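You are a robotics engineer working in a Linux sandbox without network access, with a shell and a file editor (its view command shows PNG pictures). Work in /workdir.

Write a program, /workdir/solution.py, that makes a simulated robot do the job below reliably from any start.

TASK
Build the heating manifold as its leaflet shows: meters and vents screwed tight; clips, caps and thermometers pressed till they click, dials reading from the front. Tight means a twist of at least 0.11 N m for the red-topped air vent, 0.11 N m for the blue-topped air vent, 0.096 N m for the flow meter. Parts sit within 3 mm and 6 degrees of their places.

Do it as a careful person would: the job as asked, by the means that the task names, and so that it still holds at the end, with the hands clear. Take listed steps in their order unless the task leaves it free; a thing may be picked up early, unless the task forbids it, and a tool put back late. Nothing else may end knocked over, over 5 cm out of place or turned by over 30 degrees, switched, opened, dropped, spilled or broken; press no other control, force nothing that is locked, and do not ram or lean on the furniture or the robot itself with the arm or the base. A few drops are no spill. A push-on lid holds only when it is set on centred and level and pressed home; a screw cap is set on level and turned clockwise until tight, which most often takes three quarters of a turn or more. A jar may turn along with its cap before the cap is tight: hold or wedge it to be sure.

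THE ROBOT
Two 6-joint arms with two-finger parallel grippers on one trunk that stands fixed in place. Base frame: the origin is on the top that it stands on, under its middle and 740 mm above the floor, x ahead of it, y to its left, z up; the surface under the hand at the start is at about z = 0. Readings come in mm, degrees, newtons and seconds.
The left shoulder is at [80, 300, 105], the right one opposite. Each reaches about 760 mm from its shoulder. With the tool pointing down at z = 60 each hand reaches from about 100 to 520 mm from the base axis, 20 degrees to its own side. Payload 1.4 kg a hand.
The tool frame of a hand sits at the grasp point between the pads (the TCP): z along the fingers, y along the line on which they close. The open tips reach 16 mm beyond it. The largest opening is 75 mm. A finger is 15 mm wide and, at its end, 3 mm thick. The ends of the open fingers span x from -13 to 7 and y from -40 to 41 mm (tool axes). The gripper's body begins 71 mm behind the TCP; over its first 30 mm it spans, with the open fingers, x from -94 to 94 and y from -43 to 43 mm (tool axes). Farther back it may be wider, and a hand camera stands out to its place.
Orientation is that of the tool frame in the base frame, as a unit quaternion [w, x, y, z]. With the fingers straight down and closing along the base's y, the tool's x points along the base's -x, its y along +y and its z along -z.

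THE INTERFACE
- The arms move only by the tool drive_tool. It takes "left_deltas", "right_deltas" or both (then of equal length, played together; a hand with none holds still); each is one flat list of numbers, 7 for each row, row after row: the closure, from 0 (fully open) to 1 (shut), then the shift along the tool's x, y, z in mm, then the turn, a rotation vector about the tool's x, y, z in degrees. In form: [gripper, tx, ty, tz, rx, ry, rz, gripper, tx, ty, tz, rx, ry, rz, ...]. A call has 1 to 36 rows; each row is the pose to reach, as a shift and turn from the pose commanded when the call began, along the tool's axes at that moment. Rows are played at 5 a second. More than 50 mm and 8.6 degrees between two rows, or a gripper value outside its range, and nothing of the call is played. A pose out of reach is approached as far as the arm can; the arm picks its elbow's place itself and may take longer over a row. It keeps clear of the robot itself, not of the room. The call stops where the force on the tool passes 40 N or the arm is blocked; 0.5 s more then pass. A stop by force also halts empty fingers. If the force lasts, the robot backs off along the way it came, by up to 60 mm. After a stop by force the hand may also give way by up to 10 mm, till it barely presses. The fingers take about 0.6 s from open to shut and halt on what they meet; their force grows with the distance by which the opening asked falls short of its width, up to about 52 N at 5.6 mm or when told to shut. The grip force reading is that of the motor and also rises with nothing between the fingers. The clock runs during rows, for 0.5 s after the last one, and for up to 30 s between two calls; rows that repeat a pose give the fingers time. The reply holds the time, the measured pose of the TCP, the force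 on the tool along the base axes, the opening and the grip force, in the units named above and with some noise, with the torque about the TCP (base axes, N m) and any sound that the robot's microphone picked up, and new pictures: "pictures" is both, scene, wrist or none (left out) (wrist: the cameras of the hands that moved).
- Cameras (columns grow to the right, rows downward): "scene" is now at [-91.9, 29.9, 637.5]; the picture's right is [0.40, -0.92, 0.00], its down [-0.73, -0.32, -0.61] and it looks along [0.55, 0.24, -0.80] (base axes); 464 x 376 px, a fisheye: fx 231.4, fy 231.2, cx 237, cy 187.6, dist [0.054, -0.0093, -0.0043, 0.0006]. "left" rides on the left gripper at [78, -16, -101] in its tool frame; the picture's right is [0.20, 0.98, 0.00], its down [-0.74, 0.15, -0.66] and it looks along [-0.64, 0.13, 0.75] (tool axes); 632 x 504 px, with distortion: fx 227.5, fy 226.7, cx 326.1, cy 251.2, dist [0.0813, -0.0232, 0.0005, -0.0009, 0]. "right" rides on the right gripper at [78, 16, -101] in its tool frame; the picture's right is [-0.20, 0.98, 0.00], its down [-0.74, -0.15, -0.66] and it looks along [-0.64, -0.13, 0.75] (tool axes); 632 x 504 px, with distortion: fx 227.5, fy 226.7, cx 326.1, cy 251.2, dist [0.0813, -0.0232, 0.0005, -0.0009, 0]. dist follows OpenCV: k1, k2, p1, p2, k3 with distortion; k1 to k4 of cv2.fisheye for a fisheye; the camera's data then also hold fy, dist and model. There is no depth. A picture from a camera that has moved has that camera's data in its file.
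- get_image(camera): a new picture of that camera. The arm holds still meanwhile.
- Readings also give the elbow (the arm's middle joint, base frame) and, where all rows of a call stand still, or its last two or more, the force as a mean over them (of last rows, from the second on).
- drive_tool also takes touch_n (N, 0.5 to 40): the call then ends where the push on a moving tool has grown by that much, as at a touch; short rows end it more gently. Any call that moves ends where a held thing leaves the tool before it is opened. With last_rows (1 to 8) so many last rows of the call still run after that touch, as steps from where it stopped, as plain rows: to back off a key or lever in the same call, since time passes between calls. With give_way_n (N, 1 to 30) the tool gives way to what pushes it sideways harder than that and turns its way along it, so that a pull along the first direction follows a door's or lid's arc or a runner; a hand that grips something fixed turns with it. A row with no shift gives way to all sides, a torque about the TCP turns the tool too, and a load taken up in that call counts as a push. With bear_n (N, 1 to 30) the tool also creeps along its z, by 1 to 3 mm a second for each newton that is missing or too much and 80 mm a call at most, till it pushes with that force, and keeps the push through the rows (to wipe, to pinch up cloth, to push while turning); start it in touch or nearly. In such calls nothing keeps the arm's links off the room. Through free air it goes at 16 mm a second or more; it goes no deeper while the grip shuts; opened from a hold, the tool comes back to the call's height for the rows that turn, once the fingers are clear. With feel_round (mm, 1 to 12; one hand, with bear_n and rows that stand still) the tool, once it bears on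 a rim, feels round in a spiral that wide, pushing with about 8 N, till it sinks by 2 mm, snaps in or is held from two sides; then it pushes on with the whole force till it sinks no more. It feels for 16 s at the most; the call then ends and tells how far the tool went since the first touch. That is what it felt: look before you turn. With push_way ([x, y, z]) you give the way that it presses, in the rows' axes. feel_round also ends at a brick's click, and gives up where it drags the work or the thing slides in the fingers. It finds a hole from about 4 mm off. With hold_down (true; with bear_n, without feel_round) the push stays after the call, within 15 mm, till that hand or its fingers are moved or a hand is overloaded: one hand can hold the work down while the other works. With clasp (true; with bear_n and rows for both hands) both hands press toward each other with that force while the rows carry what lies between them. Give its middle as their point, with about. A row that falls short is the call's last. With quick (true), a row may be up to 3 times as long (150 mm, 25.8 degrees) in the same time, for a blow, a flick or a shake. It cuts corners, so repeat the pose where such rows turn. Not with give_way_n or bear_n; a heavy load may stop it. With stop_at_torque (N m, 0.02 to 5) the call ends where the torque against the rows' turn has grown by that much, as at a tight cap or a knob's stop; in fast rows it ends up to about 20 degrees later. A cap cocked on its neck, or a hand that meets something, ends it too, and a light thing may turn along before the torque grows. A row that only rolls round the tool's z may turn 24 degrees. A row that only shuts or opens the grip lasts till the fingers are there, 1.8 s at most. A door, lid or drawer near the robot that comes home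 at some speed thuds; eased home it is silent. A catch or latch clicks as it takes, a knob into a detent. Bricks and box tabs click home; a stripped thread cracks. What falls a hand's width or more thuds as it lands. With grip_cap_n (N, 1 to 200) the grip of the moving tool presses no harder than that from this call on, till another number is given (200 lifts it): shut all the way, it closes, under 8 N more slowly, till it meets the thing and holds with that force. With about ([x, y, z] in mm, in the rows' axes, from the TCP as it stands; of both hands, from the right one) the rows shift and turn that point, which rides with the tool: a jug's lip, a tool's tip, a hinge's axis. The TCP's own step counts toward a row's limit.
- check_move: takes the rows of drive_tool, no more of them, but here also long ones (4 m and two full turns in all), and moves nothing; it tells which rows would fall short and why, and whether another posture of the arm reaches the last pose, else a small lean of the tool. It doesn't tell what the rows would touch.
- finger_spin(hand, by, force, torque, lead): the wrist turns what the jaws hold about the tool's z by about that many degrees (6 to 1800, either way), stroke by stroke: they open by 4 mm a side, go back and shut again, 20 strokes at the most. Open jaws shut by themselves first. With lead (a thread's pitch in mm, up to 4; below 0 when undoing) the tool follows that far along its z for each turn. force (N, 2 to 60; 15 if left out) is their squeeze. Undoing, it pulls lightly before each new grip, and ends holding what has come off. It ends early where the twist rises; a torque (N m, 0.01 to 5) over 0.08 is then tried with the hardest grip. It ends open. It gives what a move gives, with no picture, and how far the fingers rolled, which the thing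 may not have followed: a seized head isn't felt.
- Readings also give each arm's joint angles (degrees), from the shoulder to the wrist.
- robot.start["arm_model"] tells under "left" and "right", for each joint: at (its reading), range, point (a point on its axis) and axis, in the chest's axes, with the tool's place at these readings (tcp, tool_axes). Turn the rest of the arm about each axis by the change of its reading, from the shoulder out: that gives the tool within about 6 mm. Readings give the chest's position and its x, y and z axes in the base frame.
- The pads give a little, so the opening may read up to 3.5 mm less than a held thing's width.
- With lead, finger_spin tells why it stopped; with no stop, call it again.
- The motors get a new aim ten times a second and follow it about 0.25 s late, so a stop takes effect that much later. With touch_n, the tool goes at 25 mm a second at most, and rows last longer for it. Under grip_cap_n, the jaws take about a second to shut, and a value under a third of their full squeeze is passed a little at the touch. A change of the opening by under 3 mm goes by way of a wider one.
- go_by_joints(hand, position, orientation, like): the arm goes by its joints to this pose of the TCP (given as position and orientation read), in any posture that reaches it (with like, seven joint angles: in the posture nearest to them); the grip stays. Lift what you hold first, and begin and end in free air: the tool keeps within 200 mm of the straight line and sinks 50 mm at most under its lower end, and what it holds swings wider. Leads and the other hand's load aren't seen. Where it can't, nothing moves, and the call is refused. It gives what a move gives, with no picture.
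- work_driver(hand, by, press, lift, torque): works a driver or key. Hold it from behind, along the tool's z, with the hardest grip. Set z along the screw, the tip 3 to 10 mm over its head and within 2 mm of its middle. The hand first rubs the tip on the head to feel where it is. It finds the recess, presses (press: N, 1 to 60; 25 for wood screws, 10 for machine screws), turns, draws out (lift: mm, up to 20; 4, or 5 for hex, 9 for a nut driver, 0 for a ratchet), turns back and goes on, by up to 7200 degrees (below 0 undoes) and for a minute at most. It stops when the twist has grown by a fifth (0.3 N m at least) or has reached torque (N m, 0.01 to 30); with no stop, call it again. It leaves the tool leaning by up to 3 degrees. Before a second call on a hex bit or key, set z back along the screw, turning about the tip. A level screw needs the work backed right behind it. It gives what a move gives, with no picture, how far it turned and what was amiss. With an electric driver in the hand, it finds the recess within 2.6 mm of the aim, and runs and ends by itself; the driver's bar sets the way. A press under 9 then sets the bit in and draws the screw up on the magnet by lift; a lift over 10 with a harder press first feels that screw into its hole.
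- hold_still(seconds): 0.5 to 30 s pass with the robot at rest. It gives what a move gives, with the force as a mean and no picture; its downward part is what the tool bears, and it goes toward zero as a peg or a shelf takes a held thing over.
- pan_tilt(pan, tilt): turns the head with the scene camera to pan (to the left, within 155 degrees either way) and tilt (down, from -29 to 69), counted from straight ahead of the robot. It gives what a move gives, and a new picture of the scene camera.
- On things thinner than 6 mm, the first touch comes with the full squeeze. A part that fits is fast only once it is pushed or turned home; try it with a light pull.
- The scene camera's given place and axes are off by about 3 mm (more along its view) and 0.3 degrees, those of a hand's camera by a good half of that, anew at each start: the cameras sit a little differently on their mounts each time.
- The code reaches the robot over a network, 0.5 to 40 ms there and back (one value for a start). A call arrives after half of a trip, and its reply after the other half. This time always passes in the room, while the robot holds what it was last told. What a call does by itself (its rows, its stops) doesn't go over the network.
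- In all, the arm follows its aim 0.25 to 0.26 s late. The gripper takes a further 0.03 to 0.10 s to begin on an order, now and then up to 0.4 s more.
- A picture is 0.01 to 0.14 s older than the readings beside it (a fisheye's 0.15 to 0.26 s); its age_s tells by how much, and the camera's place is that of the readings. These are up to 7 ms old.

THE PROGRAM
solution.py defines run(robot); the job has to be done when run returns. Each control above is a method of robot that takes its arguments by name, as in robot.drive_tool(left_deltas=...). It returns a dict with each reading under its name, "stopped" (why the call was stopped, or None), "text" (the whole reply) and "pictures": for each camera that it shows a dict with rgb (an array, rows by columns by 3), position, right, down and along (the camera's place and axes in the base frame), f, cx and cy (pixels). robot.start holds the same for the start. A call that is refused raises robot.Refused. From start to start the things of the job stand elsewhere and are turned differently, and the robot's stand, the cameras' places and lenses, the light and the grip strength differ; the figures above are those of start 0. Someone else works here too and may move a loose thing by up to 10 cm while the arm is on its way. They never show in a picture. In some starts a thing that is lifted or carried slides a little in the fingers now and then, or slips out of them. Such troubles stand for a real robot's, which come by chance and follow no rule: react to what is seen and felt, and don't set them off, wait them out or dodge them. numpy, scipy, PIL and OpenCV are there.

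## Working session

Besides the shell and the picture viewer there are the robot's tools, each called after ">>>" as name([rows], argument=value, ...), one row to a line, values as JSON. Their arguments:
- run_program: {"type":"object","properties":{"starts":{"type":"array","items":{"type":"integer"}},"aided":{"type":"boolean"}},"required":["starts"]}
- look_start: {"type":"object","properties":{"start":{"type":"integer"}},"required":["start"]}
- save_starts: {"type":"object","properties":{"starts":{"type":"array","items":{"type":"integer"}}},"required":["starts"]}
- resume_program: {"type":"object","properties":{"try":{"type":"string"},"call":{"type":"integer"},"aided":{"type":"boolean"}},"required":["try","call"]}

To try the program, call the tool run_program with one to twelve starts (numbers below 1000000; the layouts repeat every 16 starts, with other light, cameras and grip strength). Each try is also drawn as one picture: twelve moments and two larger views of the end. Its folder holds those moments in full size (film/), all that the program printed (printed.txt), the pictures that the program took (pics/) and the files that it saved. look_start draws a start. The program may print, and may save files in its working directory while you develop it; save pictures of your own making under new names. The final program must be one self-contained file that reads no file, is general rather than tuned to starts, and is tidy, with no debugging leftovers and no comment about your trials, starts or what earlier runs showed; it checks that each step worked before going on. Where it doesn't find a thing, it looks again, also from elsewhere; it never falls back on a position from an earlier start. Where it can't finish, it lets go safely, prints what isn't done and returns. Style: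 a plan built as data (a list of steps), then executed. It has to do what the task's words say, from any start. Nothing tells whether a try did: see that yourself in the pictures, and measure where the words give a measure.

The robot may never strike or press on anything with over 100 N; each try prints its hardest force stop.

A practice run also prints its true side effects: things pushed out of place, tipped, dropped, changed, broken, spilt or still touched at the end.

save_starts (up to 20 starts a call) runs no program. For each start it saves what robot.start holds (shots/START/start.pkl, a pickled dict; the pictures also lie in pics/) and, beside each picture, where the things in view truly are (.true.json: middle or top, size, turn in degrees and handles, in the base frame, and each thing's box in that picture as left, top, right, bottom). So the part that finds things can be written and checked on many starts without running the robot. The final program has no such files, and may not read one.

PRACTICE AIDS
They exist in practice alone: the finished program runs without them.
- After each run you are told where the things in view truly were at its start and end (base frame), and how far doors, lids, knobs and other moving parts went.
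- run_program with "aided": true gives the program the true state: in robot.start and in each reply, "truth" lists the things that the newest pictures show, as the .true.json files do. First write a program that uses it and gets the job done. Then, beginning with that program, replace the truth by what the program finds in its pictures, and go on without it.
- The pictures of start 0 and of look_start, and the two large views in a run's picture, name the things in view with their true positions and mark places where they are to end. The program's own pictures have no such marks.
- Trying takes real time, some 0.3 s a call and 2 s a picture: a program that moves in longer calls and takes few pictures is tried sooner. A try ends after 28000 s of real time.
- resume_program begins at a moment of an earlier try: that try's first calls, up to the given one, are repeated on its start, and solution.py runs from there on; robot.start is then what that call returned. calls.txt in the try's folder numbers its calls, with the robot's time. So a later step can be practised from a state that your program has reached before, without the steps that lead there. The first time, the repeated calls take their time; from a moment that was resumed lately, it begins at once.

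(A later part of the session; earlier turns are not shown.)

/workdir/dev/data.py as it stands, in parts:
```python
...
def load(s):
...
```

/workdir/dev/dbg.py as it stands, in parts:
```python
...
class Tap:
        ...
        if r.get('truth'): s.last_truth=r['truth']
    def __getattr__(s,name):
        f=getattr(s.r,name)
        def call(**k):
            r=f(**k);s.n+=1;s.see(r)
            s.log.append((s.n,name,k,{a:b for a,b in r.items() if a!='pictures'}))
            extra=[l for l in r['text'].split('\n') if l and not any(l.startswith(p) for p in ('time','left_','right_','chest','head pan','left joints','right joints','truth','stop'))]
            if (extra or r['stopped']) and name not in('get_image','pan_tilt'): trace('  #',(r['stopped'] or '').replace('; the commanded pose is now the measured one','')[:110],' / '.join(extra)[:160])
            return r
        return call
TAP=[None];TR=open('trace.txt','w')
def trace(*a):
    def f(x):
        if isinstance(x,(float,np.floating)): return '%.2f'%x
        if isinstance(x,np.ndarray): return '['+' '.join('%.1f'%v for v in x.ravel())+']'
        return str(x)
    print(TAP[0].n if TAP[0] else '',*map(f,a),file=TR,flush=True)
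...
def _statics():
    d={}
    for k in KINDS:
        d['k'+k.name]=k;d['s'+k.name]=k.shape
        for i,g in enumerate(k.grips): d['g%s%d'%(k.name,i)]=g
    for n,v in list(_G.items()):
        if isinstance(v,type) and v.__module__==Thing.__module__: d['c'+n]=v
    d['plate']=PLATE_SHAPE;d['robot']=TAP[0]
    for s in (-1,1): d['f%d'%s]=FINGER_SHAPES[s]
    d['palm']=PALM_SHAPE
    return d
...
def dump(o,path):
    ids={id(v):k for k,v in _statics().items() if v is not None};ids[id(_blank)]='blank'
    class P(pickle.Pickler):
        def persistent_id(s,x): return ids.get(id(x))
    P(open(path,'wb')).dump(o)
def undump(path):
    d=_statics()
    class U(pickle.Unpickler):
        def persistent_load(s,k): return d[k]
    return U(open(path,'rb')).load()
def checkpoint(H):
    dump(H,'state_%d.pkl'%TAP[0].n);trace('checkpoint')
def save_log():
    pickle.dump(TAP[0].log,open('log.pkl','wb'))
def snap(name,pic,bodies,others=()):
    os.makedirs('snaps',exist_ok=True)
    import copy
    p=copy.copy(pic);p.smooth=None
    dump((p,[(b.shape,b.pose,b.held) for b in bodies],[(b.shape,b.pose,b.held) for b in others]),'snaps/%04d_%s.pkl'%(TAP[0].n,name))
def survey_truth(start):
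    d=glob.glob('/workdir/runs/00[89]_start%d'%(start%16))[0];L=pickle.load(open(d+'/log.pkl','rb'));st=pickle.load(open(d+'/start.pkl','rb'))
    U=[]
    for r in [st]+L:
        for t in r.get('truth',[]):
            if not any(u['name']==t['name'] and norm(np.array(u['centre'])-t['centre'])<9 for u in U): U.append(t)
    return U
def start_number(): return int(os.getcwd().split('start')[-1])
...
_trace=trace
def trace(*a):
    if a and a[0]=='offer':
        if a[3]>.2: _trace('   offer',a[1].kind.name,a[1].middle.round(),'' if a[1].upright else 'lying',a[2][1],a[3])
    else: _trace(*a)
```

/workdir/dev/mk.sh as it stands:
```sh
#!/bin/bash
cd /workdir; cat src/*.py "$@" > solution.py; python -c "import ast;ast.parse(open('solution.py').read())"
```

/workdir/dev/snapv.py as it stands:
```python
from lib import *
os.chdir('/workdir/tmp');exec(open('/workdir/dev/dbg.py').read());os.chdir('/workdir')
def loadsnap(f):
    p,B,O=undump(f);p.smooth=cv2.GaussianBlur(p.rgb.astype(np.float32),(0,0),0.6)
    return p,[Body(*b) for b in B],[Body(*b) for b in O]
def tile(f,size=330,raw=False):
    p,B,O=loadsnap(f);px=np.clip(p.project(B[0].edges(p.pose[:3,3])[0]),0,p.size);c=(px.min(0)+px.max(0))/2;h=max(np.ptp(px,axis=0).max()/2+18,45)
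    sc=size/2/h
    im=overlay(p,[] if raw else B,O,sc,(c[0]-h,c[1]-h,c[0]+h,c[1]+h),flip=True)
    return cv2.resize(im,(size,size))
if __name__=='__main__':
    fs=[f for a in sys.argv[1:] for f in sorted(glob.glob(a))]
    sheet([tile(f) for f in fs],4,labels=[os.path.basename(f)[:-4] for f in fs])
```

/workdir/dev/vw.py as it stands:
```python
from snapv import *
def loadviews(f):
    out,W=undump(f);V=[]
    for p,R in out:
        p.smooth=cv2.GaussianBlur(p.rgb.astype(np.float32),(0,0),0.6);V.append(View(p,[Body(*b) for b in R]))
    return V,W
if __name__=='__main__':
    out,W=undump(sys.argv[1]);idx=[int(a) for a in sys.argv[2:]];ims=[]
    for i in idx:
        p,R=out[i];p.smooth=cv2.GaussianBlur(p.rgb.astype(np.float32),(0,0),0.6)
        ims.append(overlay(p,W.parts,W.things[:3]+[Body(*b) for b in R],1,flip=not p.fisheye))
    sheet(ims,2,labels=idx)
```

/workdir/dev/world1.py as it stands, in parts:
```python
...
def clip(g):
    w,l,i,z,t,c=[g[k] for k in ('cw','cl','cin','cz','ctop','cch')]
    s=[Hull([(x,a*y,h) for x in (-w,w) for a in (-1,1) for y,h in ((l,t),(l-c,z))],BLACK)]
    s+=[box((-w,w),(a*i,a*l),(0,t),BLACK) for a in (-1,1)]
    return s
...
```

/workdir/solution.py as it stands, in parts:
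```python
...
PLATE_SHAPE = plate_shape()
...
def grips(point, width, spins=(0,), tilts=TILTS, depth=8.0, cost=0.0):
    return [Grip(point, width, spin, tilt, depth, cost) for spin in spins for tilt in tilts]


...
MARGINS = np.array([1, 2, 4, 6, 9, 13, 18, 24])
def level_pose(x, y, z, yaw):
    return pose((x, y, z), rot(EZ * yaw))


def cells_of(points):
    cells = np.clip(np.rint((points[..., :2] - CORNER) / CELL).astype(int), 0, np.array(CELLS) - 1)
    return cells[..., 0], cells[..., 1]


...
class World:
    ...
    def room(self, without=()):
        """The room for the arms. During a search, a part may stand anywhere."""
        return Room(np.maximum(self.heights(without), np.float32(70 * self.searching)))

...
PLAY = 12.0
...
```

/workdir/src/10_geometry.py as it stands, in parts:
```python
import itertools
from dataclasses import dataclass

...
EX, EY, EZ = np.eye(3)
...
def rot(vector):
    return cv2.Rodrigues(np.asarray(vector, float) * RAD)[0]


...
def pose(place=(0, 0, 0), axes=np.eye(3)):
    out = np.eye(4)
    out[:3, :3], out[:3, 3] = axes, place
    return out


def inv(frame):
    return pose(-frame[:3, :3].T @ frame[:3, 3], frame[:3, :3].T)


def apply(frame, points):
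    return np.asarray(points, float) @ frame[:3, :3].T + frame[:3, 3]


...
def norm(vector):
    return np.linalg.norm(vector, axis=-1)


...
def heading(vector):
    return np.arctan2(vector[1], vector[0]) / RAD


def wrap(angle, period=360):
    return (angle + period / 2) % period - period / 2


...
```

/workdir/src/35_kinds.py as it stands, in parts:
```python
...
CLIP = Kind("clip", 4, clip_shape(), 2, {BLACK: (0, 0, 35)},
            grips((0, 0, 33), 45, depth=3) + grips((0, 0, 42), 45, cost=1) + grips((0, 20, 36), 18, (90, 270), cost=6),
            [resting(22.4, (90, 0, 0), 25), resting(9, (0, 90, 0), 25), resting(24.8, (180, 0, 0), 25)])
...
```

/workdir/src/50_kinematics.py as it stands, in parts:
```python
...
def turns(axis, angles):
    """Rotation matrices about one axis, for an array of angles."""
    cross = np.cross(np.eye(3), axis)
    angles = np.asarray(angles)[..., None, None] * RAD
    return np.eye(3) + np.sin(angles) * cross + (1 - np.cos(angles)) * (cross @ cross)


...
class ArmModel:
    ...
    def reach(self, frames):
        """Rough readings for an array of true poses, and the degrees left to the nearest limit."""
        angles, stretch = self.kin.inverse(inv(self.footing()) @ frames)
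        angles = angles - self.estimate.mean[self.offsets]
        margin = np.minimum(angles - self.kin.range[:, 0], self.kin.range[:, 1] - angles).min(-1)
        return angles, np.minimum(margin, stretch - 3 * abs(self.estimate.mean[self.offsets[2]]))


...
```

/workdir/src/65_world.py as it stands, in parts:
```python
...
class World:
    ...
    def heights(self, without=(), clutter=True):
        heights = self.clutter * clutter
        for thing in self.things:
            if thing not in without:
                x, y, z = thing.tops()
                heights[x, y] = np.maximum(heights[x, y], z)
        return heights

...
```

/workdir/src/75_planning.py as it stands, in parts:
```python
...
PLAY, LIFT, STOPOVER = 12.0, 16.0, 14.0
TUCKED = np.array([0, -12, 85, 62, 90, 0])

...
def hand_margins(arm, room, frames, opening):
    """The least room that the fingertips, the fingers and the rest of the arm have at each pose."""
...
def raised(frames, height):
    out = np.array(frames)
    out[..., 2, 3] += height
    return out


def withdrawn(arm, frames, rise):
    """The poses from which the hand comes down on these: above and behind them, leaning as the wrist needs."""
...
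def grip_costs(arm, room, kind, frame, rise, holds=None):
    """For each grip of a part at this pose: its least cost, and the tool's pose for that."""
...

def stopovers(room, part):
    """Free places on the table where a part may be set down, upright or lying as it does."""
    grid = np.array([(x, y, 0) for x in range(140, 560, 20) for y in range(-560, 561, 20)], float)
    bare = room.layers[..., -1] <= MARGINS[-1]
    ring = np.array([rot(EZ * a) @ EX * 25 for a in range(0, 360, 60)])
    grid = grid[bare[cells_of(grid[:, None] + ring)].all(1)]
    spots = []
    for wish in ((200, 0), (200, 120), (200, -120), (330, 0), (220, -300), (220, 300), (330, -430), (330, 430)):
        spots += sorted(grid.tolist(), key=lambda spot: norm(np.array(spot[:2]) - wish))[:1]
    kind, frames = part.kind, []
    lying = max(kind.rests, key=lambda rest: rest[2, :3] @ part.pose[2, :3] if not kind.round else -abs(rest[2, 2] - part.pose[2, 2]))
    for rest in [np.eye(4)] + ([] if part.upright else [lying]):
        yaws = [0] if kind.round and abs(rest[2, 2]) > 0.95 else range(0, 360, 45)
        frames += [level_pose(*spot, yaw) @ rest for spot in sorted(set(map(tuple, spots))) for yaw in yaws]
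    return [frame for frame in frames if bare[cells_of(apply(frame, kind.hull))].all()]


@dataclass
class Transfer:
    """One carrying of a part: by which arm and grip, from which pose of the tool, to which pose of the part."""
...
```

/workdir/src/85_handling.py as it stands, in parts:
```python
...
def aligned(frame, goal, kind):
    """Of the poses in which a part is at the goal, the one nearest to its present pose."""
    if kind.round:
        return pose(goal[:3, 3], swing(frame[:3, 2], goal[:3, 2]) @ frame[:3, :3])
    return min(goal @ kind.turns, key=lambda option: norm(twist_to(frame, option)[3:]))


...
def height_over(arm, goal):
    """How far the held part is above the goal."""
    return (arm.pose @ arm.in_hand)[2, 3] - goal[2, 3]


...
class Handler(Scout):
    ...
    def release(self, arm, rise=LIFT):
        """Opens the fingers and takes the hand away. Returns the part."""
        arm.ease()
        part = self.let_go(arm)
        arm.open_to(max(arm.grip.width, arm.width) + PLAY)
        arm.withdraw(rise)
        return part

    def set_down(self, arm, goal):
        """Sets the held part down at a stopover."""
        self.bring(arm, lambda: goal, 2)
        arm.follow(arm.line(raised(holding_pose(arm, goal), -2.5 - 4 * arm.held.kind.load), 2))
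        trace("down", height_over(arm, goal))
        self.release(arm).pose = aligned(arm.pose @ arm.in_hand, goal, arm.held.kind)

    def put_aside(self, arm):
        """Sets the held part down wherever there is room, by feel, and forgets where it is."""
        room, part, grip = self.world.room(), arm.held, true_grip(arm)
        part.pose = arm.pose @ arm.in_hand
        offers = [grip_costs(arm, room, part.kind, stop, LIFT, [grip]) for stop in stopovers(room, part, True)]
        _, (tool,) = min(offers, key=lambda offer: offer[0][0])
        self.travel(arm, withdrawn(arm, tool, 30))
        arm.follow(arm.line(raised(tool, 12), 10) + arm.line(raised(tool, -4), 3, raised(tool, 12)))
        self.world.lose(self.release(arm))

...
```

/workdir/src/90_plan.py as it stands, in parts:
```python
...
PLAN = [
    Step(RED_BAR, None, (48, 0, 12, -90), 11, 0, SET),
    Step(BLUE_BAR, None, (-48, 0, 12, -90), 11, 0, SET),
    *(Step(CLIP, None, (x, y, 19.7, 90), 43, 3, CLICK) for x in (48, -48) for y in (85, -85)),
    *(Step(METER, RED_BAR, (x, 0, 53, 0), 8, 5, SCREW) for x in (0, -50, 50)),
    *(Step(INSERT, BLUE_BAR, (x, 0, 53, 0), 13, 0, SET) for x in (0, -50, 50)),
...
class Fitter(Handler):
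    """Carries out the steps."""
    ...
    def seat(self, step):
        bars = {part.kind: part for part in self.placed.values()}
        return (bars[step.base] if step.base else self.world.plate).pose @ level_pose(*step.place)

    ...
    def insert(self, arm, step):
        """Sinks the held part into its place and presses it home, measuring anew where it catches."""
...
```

```bash
cd /workdir; python - <<'E'
p='src/10_geometry.py';s=open(p).read()
s=s.replace("import itertools\n","import copy\nimport itertools\n",1);open(p,'w').write(s)
p='src/75_planning.py';s=open(p).read()
a=s.index("def stopovers(");b=s.index("@dataclass\nclass Transfer")
s=s[:a]+'''def stopovers(room, part):
    """Poses at free places on the table in which a part may be set down, upright or lying as it does."""
    grid = np.array([(x, y, 0) for x in range(140, 560, 20) for y in range(-560, 561, 20)], float)
    bare = room.layers[..., -1] <= MARGINS[-1]
    ring = np.array([rot(EZ * a) @ EX * 25 for a in range(0, 360, 60)])
    grid = grid[bare[cells_of(grid[:, None] + ring)].all(1)]
    spots = sorted({tuple(grid[norm(grid[:, :2] - wish).argmin()]) for wish in STOPOVER_PLACES})
    kind, frames = part.kind, []
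    lying = min(kind.rests, key=lambda rest: abs(rest[2, 2] - part.pose[2, 2])
                + (not kind.round) * norm(abs(rest[2, :2]) - abs(part.pose[2, :2])))
    for rest in [kind.rests[0]] + [lying] * (lying is not kind.rests[0]):
        yaws = [0] if kind.round and abs(rest[2, 2]) > 0.95 else range(0, 360, 45)
        frames += [level_pose(*spot, yaw) @ rest for spot in spots for yaw in yaws]
    return [frame for frame in frames if bare[cells_of(apply(frame, kind.hull))].all()]


'''+s[b:]
s=s.replace("TUCKED = np.array","STOPOVER_PLACES = [(200, 0), (200, 120), (200, -120), (330, 0), (220, -300), (220, 300), (330, -430), (330, 430)]\nTUCKED = np.array")
s=s.replace('''@dataclass
class Stroke:''','''def choose_clearing(arms, room, part, places):
    """The cheapest transfer of a part to a stopover that is well away from these places."""
    transfers = []
    for arm in arms:
        start, tools = grip_costs(arm, room, part.kind, part.pose, LIFT)
        for stop in stopovers(room, part):
            costs = start + grip_costs(arm, room, part.kind, stop, LIFT)[0] + [grip.cost for grip in part.kind.grips]
            best = costs.argmin()
            if np.isfinite(costs[best]) and norm(np.array(places) - stop[:3, 3]).min() > 130:
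                transfers.append(Transfer(arm, part.kind.grips[best], part, tools[best], stop, False, costs[best]))
    return min(transfers, key=lambda transfer: transfer.cost, default=None)


@dataclass
class Stroke:''')
open(p,'w').write(s)
p='src/85_handling.py';s=open(p).read()
s=s.replace("stopovers(room, part, True)","stopovers(room, part)")
s=s.replace('''        trace("down", height_over(arm, goal))
        self.release(arm).pose = aligned(arm.pose @ arm.in_hand, goal, arm.held.kind)
''','''        trace("down", height_over(arm, goal))
        part = self.release(arm)
        part.pose = aligned(part.pose, goal, part.kind)
''')
open(p,'w').write(s)
p='src/90_plan.py';s=open(p).read()
s=s.replace("(x, y, 19.7, 90)","(x, y, 20, 90)")
open(p,'w').write(s)
E
cat >> dev/dbg.py <<'E'
def true_error(H,part,seat):
    """truth of the nearest like thing, relative to the seat (in the true plate's frame)"""
    T=TAP[0]
    if not hasattr(T,'last_truth') or 'last_truth' not in T.__dict__: return ''
    if 'G' not in T.__dict__:
        m=np.array([t['centre'] for t in survey_truth(start_number()) if t['name']=='flow meter'])
        T.G=H.world.plate.pose@inv(level_pose(m[0,0]-65,m[:,1].max()+217,0,0))
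    key={'thermometer':'thermometer'}.get(part.kind.name.split()[-1],part.kind.name.split()[-1])
    c=[t for t in T.last_truth if key in t['name'] and norm(apply(T.G,t['centre'])-part.middle)<30]
    if not c: return 'T?'
    t=c[0];p=apply(T.G,t['centre'])-apply(seat,part.kind.middle*[1,1,0])
    return 'T[%.0f %.0f %.0f yaw %.0f tilt %s]'%(p[0],p[1],t.get('foot_top_z',[t['centre'][2]])[0]-seat[2,3],wrap(t['yaw']+heading(T.G[:,0])-heading(seat[:,0])),t.get('tilt'))
E
sed -i 's/^    def __getattr__(s,name):$/    def __getattr__(s,name):\n        if name in ("last_truth","G"): raise AttributeError(name)/' dev/dbg.py
cat > dev/full.py <<'E'
_run=run
_co=Fitter.carry_out
def _carry(self,step):
    trace('####',PLAN.index(step),step,'t=%d'%TAP[0].t)
    _co(self,step);checkpoint(self)
Fitter.carry_out=_carry
def run(robot):
    TAP[0]=Tap(robot)
    try: _run(TAP[0])
    except Exception:
        import traceback;trace('CRASH',traceback.format_exc());raise
    finally:
        import resource;trace('END t=%d cpu=%d mem=%d'%(TAP[0].t,time.process_time(),resource.getrusage(0).ru_maxrss//1024));save_log()
E
python - <<'E'
p='/workdir/dev/dbg.py';s=open(p).read()
s=s.replace("""def checkpoint(H):
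    dump(H,'state_%d.pkl'%TAP[0].n);trace('checkpoint')""","""def checkpoint(H):
    import gzip,shutil
    dump(H,'state.tmp')
    with open('state.tmp','rb') as a,gzip.open('state_%d.pkl.gz'%TAP[0].n,'wb',1) as b: shutil.copyfileobj(a,b)
    os.remove('state.tmp');trace('checkpoint')""")
s=s.replace("    return U(open(path,'rb')).load()","    import gzip\n    return U((gzip.open if path.endswith('.gz') else open)(path,'rb')).load()")
s=s.replace("""    d['plate']=PLATE_SHAPE""","""    for i,st in enumerate(PLAN): d['step%d'%i]=st
    d['plate']=PLATE_SHAPE""")
s=s.replace("""if l and not any(l.startswith(p) for p in ('time','left_','right_','chest','head pan','left joints','right joints','truth','stop'))]""","""if l and not any(l.startswith(p) for p in ('time','left_','right_','chest','head pan','left joints','right joints','truth','stop','heard: snap'))]""")
s=s.replace("if a[3]>.2: _trace('   offer'","if a[3]>.3 and (a[3]<.55 or a[2][1]<.5): _trace('   offer'")
open(p,'w').write(s)
E
dev/mk.sh dev/aid.py dev/dbg.py dev/full.py; python -m pyflakes solution.py 2>/dev/null | head; df -h /workdir | tail -1; du -sh runs
cat > dev/memlog.sh <<'E'
#!/bin/bash
while true; do echo "$(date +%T) $(free -m | awk '/Mem/{print $3,$7}') $(uptime | sed 's/.*average://') $(pgrep -fc python)"; sleep 30; done > /workdir/tmp/mem.log
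E
chmod +x dev/memlog.sh; nohup setsid dev/memlog.sh >/dev/null 2>&1 &
```

```text
/dev/vda        252G  3.1G   79G   4% /
1.1G	runs
```

>>> run_program(starts=[20,18,19], aided=true)

```text
start 20: the program crashed; ended at 152 s after 66 calls; force stops 0; side effects: mf red bar is still touched; picture: runs/018_start20/film.png
truly, at the start (base frame, mm): red-ended manifold bar middle [356.0, 479.0, 42.0], turned -1.0 degrees; blue-ended manifold bar middle [355.0, 399.0, 42.0], turned -1.0 degrees; valve insert middle [279.0, -414.0, 15.0], turned 89.0 degrees; valve insert middle [186.0, 5.0, 15.0], turned -109.0 degrees; bar clip middle [276.0, -129.0, 42.0], turned 164.0 degrees; bar clip middle [265.0, -199.0, 42.0], turned -90.0 degrees; bar clip middle [265.0, -261.0, 42.0], turned -90.0 degrees; bar clip middle [265.0, -323.0, 42.0], turned -90.0 degrees; flow meter middle [400.0, -137.0, 38.0], turned -90.0 degrees; flow meter middle [400.0, -199.0, 38.0], turned -90.0 degrees; flow meter middle [400.0, -261.0, 38.0], turned -90.0 degrees; valve cap middle [485.0, -131.0, 32.0], turned -94.0 degrees; valve cap middle [467.0, -199.0, 32.0], turned -90.0 degrees; valve cap middle [467.0, -261.0, 32.0], turned -90.0 degrees; red-topped air vent middle [483.0, -58.0, 30.0], turned 158.0 degrees; blue-topped air vent middle [153.0, -199.0, 30.0], turned 68.0 degrees
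truly, at the end (base frame, mm): red-ended manifold bar middle [374.0, 86.0, 153.0], turned -91.0 degrees; blue-ended manifold bar middle [355.0, 399.0, 42.0], turned -1.0 degrees; valve insert middle [200.0, -175.0, 15.0], turned 146.0 degrees; valve insert middle [279.0, -414.0, 15.0], turned 89.0 degrees; valve insert middle [186.0, 5.0, 15.0], turned -109.0 degrees; bar clip middle [276.0, -129.0, 42.0], turned 164.0 degrees; bar clip middle [265.0, -199.0, 42.0], turned -90.0 degrees; bar clip middle [265.0, -261.0, 42.0], turned -90.0 degrees; bar clip middle [265.0, -323.0, 42.0], turned -90.0 degrees; flow meter middle [400.0, -137.0, 38.0], turned -90.0 degrees; flow meter middle [400.0, -199.0, 38.0], turned -90.0 degrees; flow meter middle [400.0, -261.0, 38.0], turned -90.0 degrees; valve cap middle [485.0, -131.0, 32.0], turned -94.0 degrees; valve cap middle [467.0, -199.0, 32.0], turned -90.0 degrees; valve cap middle [467.0, -261.0, 32.0], turned -90.0 degrees; blue-topped air vent middle [153.0, -199.0, 30.0], turned 68.0 degrees
red bar on the plate, set in: the part does not go in
Traceback (most recent call last):
  File "solution.py", line 2372, in run
    try: _run(TAP[0])
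         ~~~~^^^^^^^^
  File "solution.py", line 2235, in run
    fitter.carry_out(left[0])
    ~~~~~~~~~~~~~~~~^^^^^^^^^
  File "solution.py", line 2368, in _carry
    _co(self,step);checkpoint(self)
    ~~~^^^^^^^^^^^
  File "solution.py", line 2048, in carry_out
    self.recover()
    ~~~~~~~~~~~~^^
  File "solution.py", line 1986, in recover
    self.put_aside(arm)
    ~~~~~~~~~~~~~~^^^^^
  File "solution.py", line 1973, in put_aside
    _, (tool,) = min(offers, key=lambda offer: offer[0][0])
                 ~~~^^^^^^^^^^^^^^^^^^^^^^^^^^^^^^^^^^^^^^^
ValueError: min() iterable argument is empty

start 18: the program ran to its end; ended at 305 s after 140 calls; force stops 0; side effects: none; picture: runs/018_start18/film.png
truly, at the start (base frame, mm): red-ended manifold bar middle [349.0, 306.0, 42.0], turned 2.0 degrees; blue-ended manifold bar middle [351.0, 226.0, 42.0], turned 2.0 degrees; valve insert middle [166.0, -218.0, 15.0], turned -180.0 degrees; valve insert middle [196.0, -306.0, 15.0], turned -34.0 degrees; valve insert middle [162.0, -443.0, 15.0], turned -163.0 degrees; bar clip middle [265.0, -287.0, 42.0], turned -90.0 degrees; bar clip middle [265.0, -349.0, 42.0], turned -90.0 degrees; bar clip middle [265.0, -411.0, 42.0], turned -90.0 degrees; bar clip middle [245.0, -478.0, 42.0], turned -121.0 degrees; flow meter middle [400.0, -287.0, 38.0], turned -90.0 degrees; flow meter middle [400.0, -349.0, 38.0], turned -90.0 degrees; flow meter middle [400.0, -411.0, 38.0], turned -90.0 degrees; valve cap middle [467.0, -287.0, 32.0], turned -90.0 degrees; valve cap middle [448.0, -348.0, 32.0], turned -17.0 degrees; valve cap middle [467.0, -411.0, 32.0], turned -90.0 degrees; red-topped air vent middle [115.0, -520.0, 30.0], turned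 68.0 degrees
truly, at the end (base frame, mm): red-ended manifold bar middle [383.0, -69.0, 49.0], turned -90.0 degrees; blue-ended manifold bar middle [287.0, -68.0, 49.0], turned -90.0 degrees; valve insert middle [166.0, -218.0, 15.0], turned -180.0 degrees; valve insert middle [196.0, -306.0, 15.0], turned -34.0 degrees; bar clip middle [383.0, -155.0, 45.0], turned -91.0 degrees; bar clip middle [383.0, 15.0, 45.0], turned 90.0 degrees; bar clip middle [265.0, -411.0, 42.0], turned -90.0 degrees; bar clip middle [287.0, 15.0, 45.0], turned -90.0 degrees; flow meter middle [400.0, -287.0, 38.0], turned -90.0 degrees; flow meter middle [400.0, -349.0, 38.0], turned -90.0 degrees; flow meter middle [400.0, -411.0, 38.0], turned -90.0 degrees; valve cap middle [467.0, -287.0, 32.0], turned -90.0 degrees; valve cap middle [448.0, -348.0, 32.0], turned -17.0 degrees; valve cap middle [467.0, -411.0, 32.0], turned -90.0 degrees; red-topped air vent middle [115.0, -520.0, 30.0], turned 68.0 degrees; blue-topped air vent middle [562.0, -453.0, 30.0], turned -62.0 degrees
clip on the plate, pressed till it clicks: no clip is within reach
clip on the plate, pressed till it clicks: no clip is within reach
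clip on the plate, pressed till it clicks: no clip is within reach
clip on the plate, pressed till it clicks: no clip is within reach
clip on the plate, pressed till it clicks: no clip is within reach
clip on the plate, pressed till it clicks: no clip is within reach
clip on the plate, pressed till it clicks: no clip is within reach
clip on the plate, pressed till it clicks: no clip is within reach
Stopping: it did not work in several attempts
Not done: clip on the plate, pressed till it clicks
Not done: flow meter on the red bar, screwed tight
Not done: flow meter on the red bar, screwed tight
Not done: flow meter on the red bar, screwed tight
Not done: valve insert on the blue bar, set in
Not done: valve insert on the blue bar, set in
Not done: valve insert on the blue bar, set in
Not done: valve cap on the blue bar, pressed till it clicks
Not done: valve cap on the blue bar, pressed till it clicks
Not done: valve cap on the blue bar, pressed till it clicks
Not done: red vent on the red bar, screwed tight
Not done: blue vent on the blue bar, screwed tight
Not done: red thermometer on the red bar, pressed till it clicks
Not done: blue thermometer on the blue bar, pressed till it clicks

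start 19: the program ran to its end; ended at 1210 s after 556 calls; force stops 0; side effects: none; picture: runs/018_start19/film.png
truly, at the start (base frame, mm): red-ended manifold bar middle [394.0, 466.0, 37.0], turned 9.0 degrees; blue-ended manifold bar middle [357.0, 327.0, 42.0], turned -3.0 degrees; valve insert middle [203.0, -42.0, 15.0], turned -44.0 degrees; valve insert middle [289.0, -424.0, 15.0], turned 85.0 degrees; valve insert middle [602.0, -415.0, 15.0], turned -136.0 degrees; bar clip middle [265.0, -187.0, 42.0], turned -90.0 degrees; bar clip middle [285.0, -237.0, 42.0], turned -95.0 degrees; bar clip middle [265.0, -311.0, 42.0], turned -90.0 degrees; bar clip middle [280.0, -359.0, 42.0], turned -52.0 degrees; flow meter middle [400.0, -187.0, 38.0], turned -90.0 degrees; flow meter middle [400.0, -249.0, 38.0], turned -90.0 degrees; flow meter middle [400.0, -311.0, 38.0], turned -90.0 degrees; valve cap middle [467.0, -187.0, 32.0], turned -90.0 degrees; valve cap middle [467.0, -249.0, 32.0], turned -90.0 degrees; valve cap middle [467.0, -311.0, 32.0], turned -90.0 degrees; red-topped air vent middle [154.0, -229.0, 30.0], turned -178.0 degrees
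truly, at the end (base frame, mm): red-ended manifold bar middle [383.0, 32.0, 49.0], turned -90.0 degrees; blue-ended manifold bar middle [287.0, 32.0, 49.0], turned -90.0 degrees; valve insert middle [176.0, 1.0, 15.0], turned 100.0 degrees; bar clip middle [383.0, 115.0, 45.0], turned -90.0 degrees; bar clip middle [383.0, -55.0, 45.0], turned -90.0 degrees; bar clip middle [287.0, -55.0, 45.0], turned 90.0 degrees; bar clip middle [287.0, 115.0, 45.0], turned 90.0 degrees; flow meter middle [383.0, -19.0, 94.0], turned -15.0 degrees; flow meter middle [383.0, 81.0, 94.0], turned -45.0 degrees; flow meter middle [383.0, 31.0, 94.0], turned -45.0 degrees; valve cap middle [467.0, -187.0, 32.0], turned -90.0 degrees; valve cap middle [467.0, -249.0, 32.0], turned -90.0 degrees; valve cap middle [467.0, -311.0, 32.0], turned -90.0 degrees; red-topped air vent middle [154.0, -229.0, 30.0], turned -178.0 degrees; blue-topped air vent middle [575.0, -329.0, 30.0], turned 85.0 degrees; dial thermometer middle [404.0, 246.0, 22.0], turned -93.0 degrees
clip on the plate, pressed till it clicks: the clip is not where it was seen
valve insert on the blue bar, set in: the part does not go in
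valve insert on the blue bar, set in: the part does not go in
valve insert on the blue bar, set in: no valve insert is to be found
valve insert on the blue bar, set in: no valve insert is within reach
valve insert on the blue bar, set in: no valve insert is within reach
valve insert on the blue bar, set in: no valve insert is within reach
valve insert on the blue bar, set in: no valve insert is within reach
valve insert on the blue bar, set in: no valve insert is within reach
valve insert on the blue bar, set in: no valve insert is within reach
valve insert on the blue bar, set in: no valve insert is within reach
Stopping: it did not work in several attempts
Not done: valve insert on the blue bar, set in
Not done: valve cap on the blue bar, pressed till it clicks
Not done: valve cap on the blue bar, pressed till it clicks
Not done: valve cap on the blue bar, pressed till it clicks
Not done: red vent on the red bar, screwed tight
Not done: blue vent on the blue bar, screwed tight
Not done: red thermometer on the red bar, pressed till it clicks
Not done: blue thermometer on the blue bar, pressed till it clicks
```

```bash
cd /workdir; tail -3 tmp/mem.log; grep -v offer runs/018_start20/trace.txt | cut -c1-130 | sed -n 1,24p; echo; grep -v offer runs/018_start18/trace.txt | cut -c1-130 | sed -n 1,45p
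```

```text
22 #### 0 red bar on the plate, set in t=61
22 == red bar [355.8 480.5 42.0] left 0.00 6.32 True
24 spot 0.55 [0.6 1.6 0.0 0.0 0.0 -0.3]
25 came [-1.6 -0.9 -1.2 -0.4 0.6 0.2]
26 spot 0.45 [0.1 0.3 0.0 0.0 0.0 -0.5]
27 shut 33.70 [-1.2 0.3 -1.8 -0.3 0.5 -0.3]
30 gauge [4.1 3.9 3.5] [1.7 -1.6 -0.6 1.7 1.4 0.2]
31 came [1.3 -0.5 -0.5 -0.2 -0.6 -0.2]
32 came [1.0 -0.4 0.3 0.1 -0.1 -0.1]
33 came [0.3 0.1 -1.6 0.1 0.0 0.1]
34 sink 0 [-1.5 1.2 8.4 0.0 0.4 0.1]
35 sink 0 [-0.5 1.6 3.1 -0.0 0.2 0.0]
36 sink 1 [-0.4 1.6 2.7 0.1 0.2 0.1]
37 sink 2 [-0.7 1.7 2.1 0.4 -0.1 0.1]
38 sink 3 [0.3 3.1 2.6 0.3 -0.2 0.3]
41 gauge [4.1 3.8 3.4] [-0.1 -0.2 0.0 0.3 0.1 -0.0]
42 came [1.3 -1.0 -1.0 -0.2 -0.4 0.0]
43 came [1.6 -0.3 0.4 -0.0 -0.4 -0.2]
44 came [0.6 0.2 0.0 0.1 -0.1 -0.2]
45 sink 0 [-1.8 1.2 5.3 0.0 0.4 0.2]
46 sink 1 [-1.8 1.0 2.8 0.0 0.2 0.2]
47 sink 2 [-2.4 0.3 2.8 0.2 -0.1 -0.1]
48 sink 3 [-1.2 1.9 2.8 0.2 -0.1 0.1]
51 gauge [4.2 3.9 3.5] [-0.0 -0.0 0.0 0.1 0.0 -0.0]

22 #### 0 red bar on the plate, set in t=59
22 == red bar [351.8 303.4 42.0] left 15.00 4.90 True
24 spot 0.51 [0.5 -0.1 0.0 0.0 0.0 -0.5]
25 came [-1.2 -0.5 0.1 -0.0 0.2 -0.1]
26 spot 0.46 [-0.9 -0.1 0.0 0.0 0.0 0.4]
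27 shut 33.90 [-1.9 -0.7 0.7 -0.2 0.0 0.5]
30 gauge [4.3 4.1 3.8] [1.9 -0.4 -0.8 -0.1 0.5 -0.3]
31 came [0.0 -2.0 9.2 -1.3 -0.5 0.1]
32 came [0.6 -1.6 4.5 -0.6 -0.6 -0.0]
33 came [0.6 -0.2 0.9 -0.3 -0.3 0.1]
34 sink 0 [-0.3 1.5 3.1 0.5 0.4 -0.1]
35 sink 1 [-0.3 1.5 1.3 0.4 -0.1 -0.1]
36 press 9.00 [-0.2 2.2 0.0 0.9 0.1 -0.2] 
40 confirm 0.54 [-1.6 2.6 1.9 1.3 1.8 0.1] T[0 -0 0 yaw 0 tilt 0]
40 checkpoint
40 #### 1 blue bar on the plate, set in t=98
40 == blue bar [354.3 223.5 42.0] left 22.50 4.01 True
42 spot 0.50 [0.1 0.1 0.0 0.0 0.0 -0.4]
43 came [-1.4 -0.4 -1.7 0.0 0.1 -0.1]
44 spot 0.45 [-0.0 0.5 0.0 0.0 0.0 0.3]
45 shut 33.70 [-1.1 0.2 -1.1 0.1 0.2 0.2]
48 gauge [4.1 4.0 3.7] [0.3 1.2 1.6 -0.7 -0.6 0.8]
49 came [1.7 -3.3 3.2 -0.9 -0.2 -0.2]
50 came [2.0 -1.7 3.4 -0.5 -0.3 0.0]
51 came [1.1 -1.3 0.4 -0.4 -0.2 0.2]
52 sink 0 [-2.5 2.3 8.6 0.2 0.1 -0.2]
53 sink 1 [-2.7 2.0 8.2 -0.0 0.0 -0.1]
54 sink 0 [0.1 -0.9 -0.7 -0.3 -0.3 -0.4]
55 press 9.00 [0.3 -0.1 -2.2 0.2 -0.3 -0.4] 
59 confirm 0.47 [-2.4 0.3 -0.3 0.2 2.3 0.2] T[-0 1 0 yaw -0 tilt 0]
59 checkpoint
59 #### 2 clip on the plate, pressed till it clicks t=132
59 == clip [269.0 -351.0 41.9] right 15.00 5.86 True
62 spot 0.91 [-0.1 -0.6 0.0 0.0 0.0 0.0]
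63 came [-0.9 -0.3 -0.4 -0.0 -0.1 -0.3]
64 spot 0.76 [0.1 -0.3 0.0 0.0 0.0 0.1]
65 shut 43.90 [0.4 0.1 -0.8 0.0 -0.0 0.2]
69 gauge [7.4] [0.1 0.4 -0.0 -0.3 -0.6 0.0]
70 came [-0.2 1.3 -1.8 -0.0 -0.3 0.1]
71 came [0.5 -1.3 -1.6 -0.0 0.1 -0.2]
72 came [0.8 0.1 1.6 0.1 -0.3 -0.2]
73 sink 0 [-0.1 0.2 36.1 -0.2 0.2 0.1]
74 sink 0 [0.2 -0.4 26.3 -0.3 0.3 0.0]
75 sink 0 [-0.1 -0.9 15.1 -0.1 0.0 -0.0]
76 sink 0 [-0.6 0.3 6.2 -0.1 -0.0 0.1]tail: cannot open 'tmp/mem.log' for reading: No such file or directory
```

```bash
cd /workdir; grep -v 'offer\|came\|checkp' runs/018_start19/trace.txt | awk '/#### 6/{f=1} f' | cut -c1-130 | awk '/#### 7/{s=1} /#### 9/{s=0} !s' | head -75
```

```text
159 #### 6 flow meter on the red bar, screwed tight t=324
159 == flow meter [406.1 -310.5 37.5] right 15.00 5.26 True
161 spot 0.72 [-0.1 0.0 0.0 0.0 0.0 0.0]
163 spot 0.61 [0.1 -0.1 0.0 0.0 0.0 0.0]
164 shut 20.00 [0.0 -0.4 -0.6 -0.1 0.3 0.1]
167 gauge [5.5 5.3 4.7] [-0.0 -0.1 0.6 -0.5 1.0 0.1]
169 sink 0 [0.9 0.1 4.1 0.2 -0.1 -0.1]
170 press 5.00 [0.7 -0.1 3.4 -0.0 0.0 0.0] 
174 confirm 0.72 [1.5 0.5 -1.0 0.0 0.1 0.0] T[0 -0 0 yaw 45 tilt 0]
174 turning left 7.50 120 11.31
180  turn 0 119.56 False 5.00 [0.3 0.2 -1.6] 20.40 T[0 -0 4 yaw -74 tilt 0]
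184  turn 119.56 119.17 False 7.00 [1.0 2.6 -0.8] 20.30 T[1 -0 4 yaw 167 tilt 0]
188  turn 238.73 119.17 False 4.00 [1.2 3.0 -1.5] 20.20 T[0 -0 3 yaw 48 tilt 0]
192  turn 357.90 119.25 False 13.00 [0.9 2.4 -1.1] 20.40 T[0 -0 3 yaw -71 tilt 0]
196  turn 477.15 119.32 False 8.00 [0.6 2.1 -1.6] 20.10 T[0 -0 2 yaw 170 tilt 0]
200  turn 596.47 119.42 False 6.00 [1.2 3.1 -0.2] 20.50 T[0 -0 2 yaw 51 tilt 0]
204  turn 715.89 119.17 False 9.00 [2.3 4.3 -0.6] 20.50 T[1 -0 1 yaw -69 tilt 0]
208  turn 835.05 119.33 False 6.00 [1.2 2.7 -0.4] 20.10 T[1 -0 1 yaw 172 tilt 0]
212  turn 954.38 118.52 False 17.00 [1.1 2.7 -0.8] 20.40 T[1 -0 0 yaw 53 tilt 0]
216   # stopped in row 3 (left hand): the torque grew by the amount asked 
216  turn 1072.90 10.11 True -8.00 [-1.9 -0.8 -0.2] 20.60 T[0 -0 0 yaw 47 tilt 0]
220  turn 1083.01 12.28 True 28.00 [-1.6 -0.2 -2.2] 20.40 T[0 -0 0 yaw 45 tilt 0]
224 confirm 0.78 [0.7 0.2 0.3 -0.0 -0.1 0.0] T[0 -0 0 yaw 45 tilt 0]
357 #### 9 valve insert on the blue bar, set in t=771
357 == valve insert [206.8 -41.8 14.2] left 22.50 5.22 True
359 spot 0.65 [0.3 -1.1 0.0 0.0 0.0 0.0]
361 spot 0.63 [0.4 -0.4 0.0 0.0 0.0 0.0]
362 shut 18.50 [1.0 0.5 -0.7 0.2 -0.3 -0.3]
365 gauge [6.1] [-0.0 0.2 -0.7 -0.2 -0.8 0.1]
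368 sink 0 [2.3 -0.1 8.1 -0.3 -0.3 0.2]
369 sink 0 [1.2 -1.2 1.6 -0.4 -0.5 0.1]
370 sink 1 [1.3 -0.9 1.4 -0.6 -0.7 0.1]
371 press 5.00 [0.6 -1.2 0.8 -0.5 -0.4 0.0] 
375 confirm 0.71 [1.2 -1.0 -0.2 -0.5 -0.7 0.0] T[1 -0 0 yaw 76 tilt 0]
375 #### 10 valve insert on the blue bar, set in t=798
375 == valve insert [295.6 -426.6 14.2] right 15.00 6.08 True
378 spot 0.67 [0.2 2.7 0.0 0.0 0.0 0.0]
380 spot 0.63 [0.6 0.3 0.0 0.0 0.0 0.0]
381 shut 18.70 [0.6 0.4 0.6 -0.2 0.2 0.1]
384 gauge [5.9] [0.2 -0.1 0.4 0.1 0.3 -0.0]
388 sink 0 [-0.0 0.4 13.0 0.3 -0.1 0.2]
389 sink 1 [-0.2 0.2 12.8 0.9 -0.5 0.1]
390 sink 2 [0.9 -0.5 12.7 0.9 -0.7 -0.1]
391 sink 3 [0.8 1.3 12.5 0.9 -0.6 0.0]
394 gauge [6.1] [0.1 -0.1 0.2 0.1 0.4 -0.0]
397 sink 0 [-0.1 0.1 6.1 -0.1 -0.1 -0.0]
398 sink 0 [0.0 0.2 1.6 0.0 -0.3 -0.0]
399 sink 1 [-0.2 0.1 1.5 0.4 -0.3 0.1]
400 sink 2 [-0.9 0.4 1.8 0.3 -0.2 -0.1]
401 sink 3 [-0.4 0.3 1.8 0.3 0.0 -0.1]
404 gauge [5.9 5.6 4.5] [-0.1 -0.0 0.1 0.0 0.1 -0.0]
407 sink 0 [-0.3 0.2 6.2 0.0 0.0 0.1]
408 sink 0 [-0.4 0.1 1.6 0.3 -0.1 0.1]
409 sink 1 [-0.6 0.2 1.6 0.3 -0.1 0.1]
410 sink 2 [-0.8 0.7 1.6 0.4 -0.3 0.0]
411 sink 3 [-0.6 0.5 1.9 0.4 -0.4 0.1]
414 gauge [5.8 5.4 4.5] [-0.1 -0.1 0.0 0.1 -0.1 -0.0]
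417 TROUBLE the part does not go in
426 == valve insert [178.1 0.8 14.2] left 22.50 5.11 True
429 spot 0.66 [0.2 -1.7 0.0 0.0 0.0 0.0]
431 spot 0.56 [-0.1 -0.5 0.0 0.0 0.0 0.0]
432 shut 18.80 [-0.1 -0.6 0.1 0.3 0.0 -0.2]
435 gauge [6.5] [0.3 0.1 -0.7 -0.0 -0.2 -0.0]
437 sink 0 [0.2 -0.2 6.8 -0.3 -0.2 -0.0]
438 sink 0 [-0.1 -0.7 1.8 -0.4 -0.3 -0.1]
439 sink 1 [0.1 -0.6 1.8 -0.6 -0.4 -0.1]
440 sink 2 [1.2 -0.0 2.0 -0.6 -0.6 0.2]
441 sink 3 [0.7 -0.6 1.6 -0.6 -0.5 0.0]
444 gauge [6.6] [0.3 0.0 -0.1 0.1 0.5 -0.0]
446 sink 0 [0.2 -0.4 8.2 -0.2 -0.1 -0.0]
447 sink 0 [0.5 -0.2 2.0 -0.3 -0.1 -0.0]
448 sink 1 [0.4 -0.6 1.9 -0.3 -0.2 -0.0]
449 sink 2 [0.7 -0.7 2.2 -0.3 -0.5 -0.0]
450 sink 3 [0.7 -0.8 1.8 -0.5 -0.3 -0.2]
453 gauge [6.6] [0.1 0.0 -0.0 0.0 0.1 -0.0]
```

```bash
cd /workdir; grep -v 'came\|checkp\|sink\|gauge' runs/018_start19/trace.txt | awk '/^417/{f=1} f' | cut -c1-130 | head -24; grep -h 'TROUBLE\|####\|==' runs/018_start18/trace.txt | tail -16 | head -9 | cut -c1-100; ls runs/018_start18 runs/018_start19 | grep state | tr '\n' ' '; tail -1 runs/018_start19/trace.txt
```

```text
417 TROUBLE the part does not go in
426 == valve insert [178.1 0.8 14.2] left 22.50 5.11 True
429 spot 0.66 [0.2 -1.7 0.0 0.0 0.0 0.0]
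431 spot 0.56 [-0.1 -0.5 0.0 0.0 0.0 0.0]
432 shut 18.80 [-0.1 -0.6 0.1 0.3 0.0 -0.2]
463 TROUBLE the part does not go in
472 hunt ['valve insert'] left [313.6 -38.9 163.2] 0
474 hunt ['valve insert'] left [473.1 565.1 189.6] 0
476 hunt ['valve insert'] left [137.4 67.1 141.2] 0
478 hunt ['valve insert'] left [409.3 48.3 187.4] 0
480 hunt ['valve insert'] right [616.2 -333.0 179.5] 2
483 hunt ['valve insert'] right [234.3 -216.3 153.1] 1
485 hunt ['valve insert'] right [326.7 -402.9 159.2] 0
488 hunt ['valve insert'] left [556.2 314.8 142.3] 0
491 hunt ['valve insert'] left [553.7 518.3 175.1] 0
493 hunt ['valve insert'] left [322.5 81.5 159.5] 0
495 hunt ['valve insert'] left [19.7 538.3 174.9] 0
498 hunt ['valve insert'] left [417.6 483.8 150.7] 0
500 hunt ['valve insert'] left [144.5 -113.4 148.8] 0
502 hunt ['valve insert'] left [274.6 586.6 188.9] 0
504 == valve insert [608.8 -414.6 14.2] right 30.00 7.82 True
507 spot 0.69 [-0.4 -1.2 0.0 0.0 0.0 0.0]
509 spot 0.55 [-0.1 2.1 0.0 0.0 0.0 0.0]
510 shut 18.90 [-0.4 1.5 -2.3 -0.1 0.3 -0.3]
59 #### 2 clip on the plate, pressed till it clicks t=132
59 == clip [269.0 -351.0 41.9] right 15.00 5.86 True
82 #### 3 clip on the plate, pressed till it clicks t=177
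82 == clip [269.1 -289.9 41.9] right 7.50 5.48 True
103 #### 4 clip on the plate, pressed till it clicks t=211
103 == clip [249.2 -480.9 41.9] right -7.50 24.86 [180.0 -120.0 0.0]
118 == clip [180.0 -120.0 24.9] left 22.50 4.48 True
138 #### 5 clip on the plate, pressed till it clicks t=280
138 TROUBLE no clip is within reach
state_103.pkl.gz state_138.pkl.gz state_40.pkl.gz state_59.pkl.gz state_82.pkl.gz state_100.pkl.gz state_136.pkl.gz state_159.pkl.gz state_224.pkl.gz state_291.pkl.gz state_357.pkl.gz state_375.pkl.gz state_43.pkl.gz state_523.pkl.gz state_61.pkl.gz state_80.pkl.gz 556 END t=1209 cpu=108 mem=444
```

```bash
cd /workdir; export OMP_NUM_THREADS=1 OPENBLAS_NUM_THREADS=1; cat > dev/pl.py <<'E'
from snapv import *
import lib
lib.trace=lambda *a:None
def state(d,n=None):
    fs=sorted(glob.glob('/workdir/runs/%s/state_*.gz'%d),key=lambda f:int(f.split('_')[-1].split('.')[0]))
    return undump(fs[-1] if n is None else [f for f in fs if int(f.split('_')[-1].split('.')[0])<=n][-1])
def why(arm,room,kind,frame,rise,grips=None):
    for g in (grips or kind.grips):
        fr=frame@kind.turns@g.frame
        st=np.stack([fr,raised(fr,rise/2),raised(fr,rise),withdrawn(arm,fr,rise)],1)
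        ang,sp=arm.model.reach(st);m=hand_margins(arm,room,st,g.width+PLAY).min(1);ok=sp.min(1)
        i=np.argmax(np.minimum(ok,3)*100+np.minimum(m,[1,2,6]).sum(1))
        if ok[i]>-3: print(arm.side,g.point,g.tilt,'spare',sp[i].round(),'margins',m[i].round())
def roommap(W,out='/workdir/tmp/a.png'):
    h=W.heights();im=cv2.applyColorMap(np.uint8(np.clip(h*2,0,255)),cv2.COLORMAP_TURBO)[::-1,::-1][60:480].copy();cv2.imwrite(out,im)
E
python - <<'E'
import sys;sys.path.insert(0,'dev')
from pl import *
H=state('018_start18');W=H.world;step=PLAN[5];seat=H.seat(step)
p=[p for p in W.parts if p.kind is CLIP and not p.fitted][0];print(p.middle,seat[:3,3])
room=W.room([p])
for a in H.arms:
    print(a.side,grip_costs(a,room,CLIP,p.pose,LIFT)[0].min(),grip_costs(a,room,CLIP,seat,53)[0].min())
why(H.arms[1],room,CLIP,seat,53,CLIP.grips[:58:2])
E
```

```text
[393.09 300.38  26.  ] [ 290.94 -157.69   20.  ]
left inf 2.757643253474344
right inf 2.6267852590106258
right [ 0.  0. 33.] -75.0 spare [15. 15. 15.  4.] margins [9. 0. 0.]
right [ 0.  0. 33.] -60.0 spare [29. 29. 29. 14.] margins [9. 0. 0.]
right [ 0.  0. 33.] -45.0 spare [27. 27. 27. 15.] margins [ 9. 13. 18.]
right [ 0.  0. 33.] -30.0 spare [19. 19. 19. 14.] margins [ 9. 13. 24.]
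right [ 0.  0. 33.] -15.0 spare [17. 11.  5. 12.] margins [ 9. 13. 18.]
right [ 0.  0. 33.] 0.0 spare [25. 19. 13.  8.] margins [ 9. 13. 24.]
right [ 0.  0. 33.] 15.0 spare [33. 26. 20.  9.] margins [ 9. 13. 24.]
right [ 0.  0. 33.] 30.0 spare [39. 32. 26. 14.] margins [ 9. 13. 24.]
right [ 0.  0. 33.] 45.0 spare [43. 37. 30. 15.] margins [ 9. 13. 24.]
right [ 0.  0. 33.] 60.0 spare [28. 28. 28. 12.] margins [ 9. 13.  0.]
right [ 0.  0. 42.] -67.5 spare [22. 22. 22.  6.] margins [13.  0.  0.]
right [ 0.  0. 42.] -52.5 spare [33. 33. 28. 11.] margins [13.  9. 13.]
right [ 0.  0. 42.] -37.5 spare [24. 24. 24. 11.] margins [13. 13. 24.]
right [ 0.  0. 42.] -22.5 spare [15. 15. 15.  8.] margins [13. 13. 24.]
right [ 0.  0. 42.] -7.5 spare [18. 12.  6. 12.] margins [13. 13. 24.]
right [ 0.  0. 42.] 7.5 spare [26. 20. 14.  8.] margins [13. 13. 24.]
right [ 0.  0. 42.] 22.5 spare [32. 26. 20.  8.] margins [13. 13. 24.]
right [ 0.  0. 42.] 37.5 spare [37. 31. 25. 11.] margins [13. 13. 24.]
right [ 0.  0. 42.] 52.5 spare [36. 34. 27. 10.] margins [13. 13. 24.]
right [ 0.  0. 42.] 67.5 spare [21. 21. 21.  2.] margins [13. 13.  0.]
```

```bash
cd /workdir; grep -h offer runs/018_start*/trace.txt | cut -c1-80 | head -30; python dev/vw.py runs/018_start18/views/0022.pkl 7 8 2>&1 | tail -3
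```

```text
22    offer blue bar [354.0 224.0 42.0]  0.53 0.50
22    offer blue bar [361.0 327.0 42.0]  0.53 0.50
22    offer valve insert [438.0 461.0 10.0] lying 0.37 0.33
25    offer valve insert [296.0 -427.0 14.0]  0.87 0.43
527    offer valve insert [381.0 30.0 18.0] lying 0.27 0.48
527    offer valve insert [382.0 31.0 18.0] lying 0.27 0.46
530    offer valve insert [381.0 33.0 18.0] lying 0.26 0.36
533    offer valve insert [377.0 31.0 18.0] lying 0.27 0.39
535    offer valve insert [381.0 33.0 18.0] lying 0.26 0.35
537    offer valve insert [381.0 30.0 18.0] lying 0.28 0.48
540    offer valve insert [382.0 31.0 18.0] lying 0.28 0.45
542    offer valve insert [382.0 31.0 18.0] lying 0.27 0.46
544    offer valve insert [377.0 31.0 18.0] lying 0.27 0.32
544    offer valve insert [285.0 29.0 18.0] lying 0.30 0.34
546    offer valve insert [380.0 32.0 18.0] lying 0.27 0.40
546    offer valve insert [284.0 29.0 18.0] lying 0.29 0.30
548    offer valve insert [382.0 31.0 18.0] lying 0.25 0.42
548    offer valve insert [285.0 28.0 18.0] lying 0.31 0.31
551    offer valve insert [377.0 32.0 18.0] lying 0.25 0.35
551    offer valve insert [284.0 29.0 18.0] lying 0.29 0.31
553    offer valve insert [377.0 31.0 18.0] lying 0.25 0.35
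555    offer valve insert [382.0 31.0 18.0] lying 0.27 0.44
22    offer blue bar [355.0 402.0 42.0]  0.66 0.53
    _, (tool,) = min(offers, key=lambda offer: offer[0][0])
```

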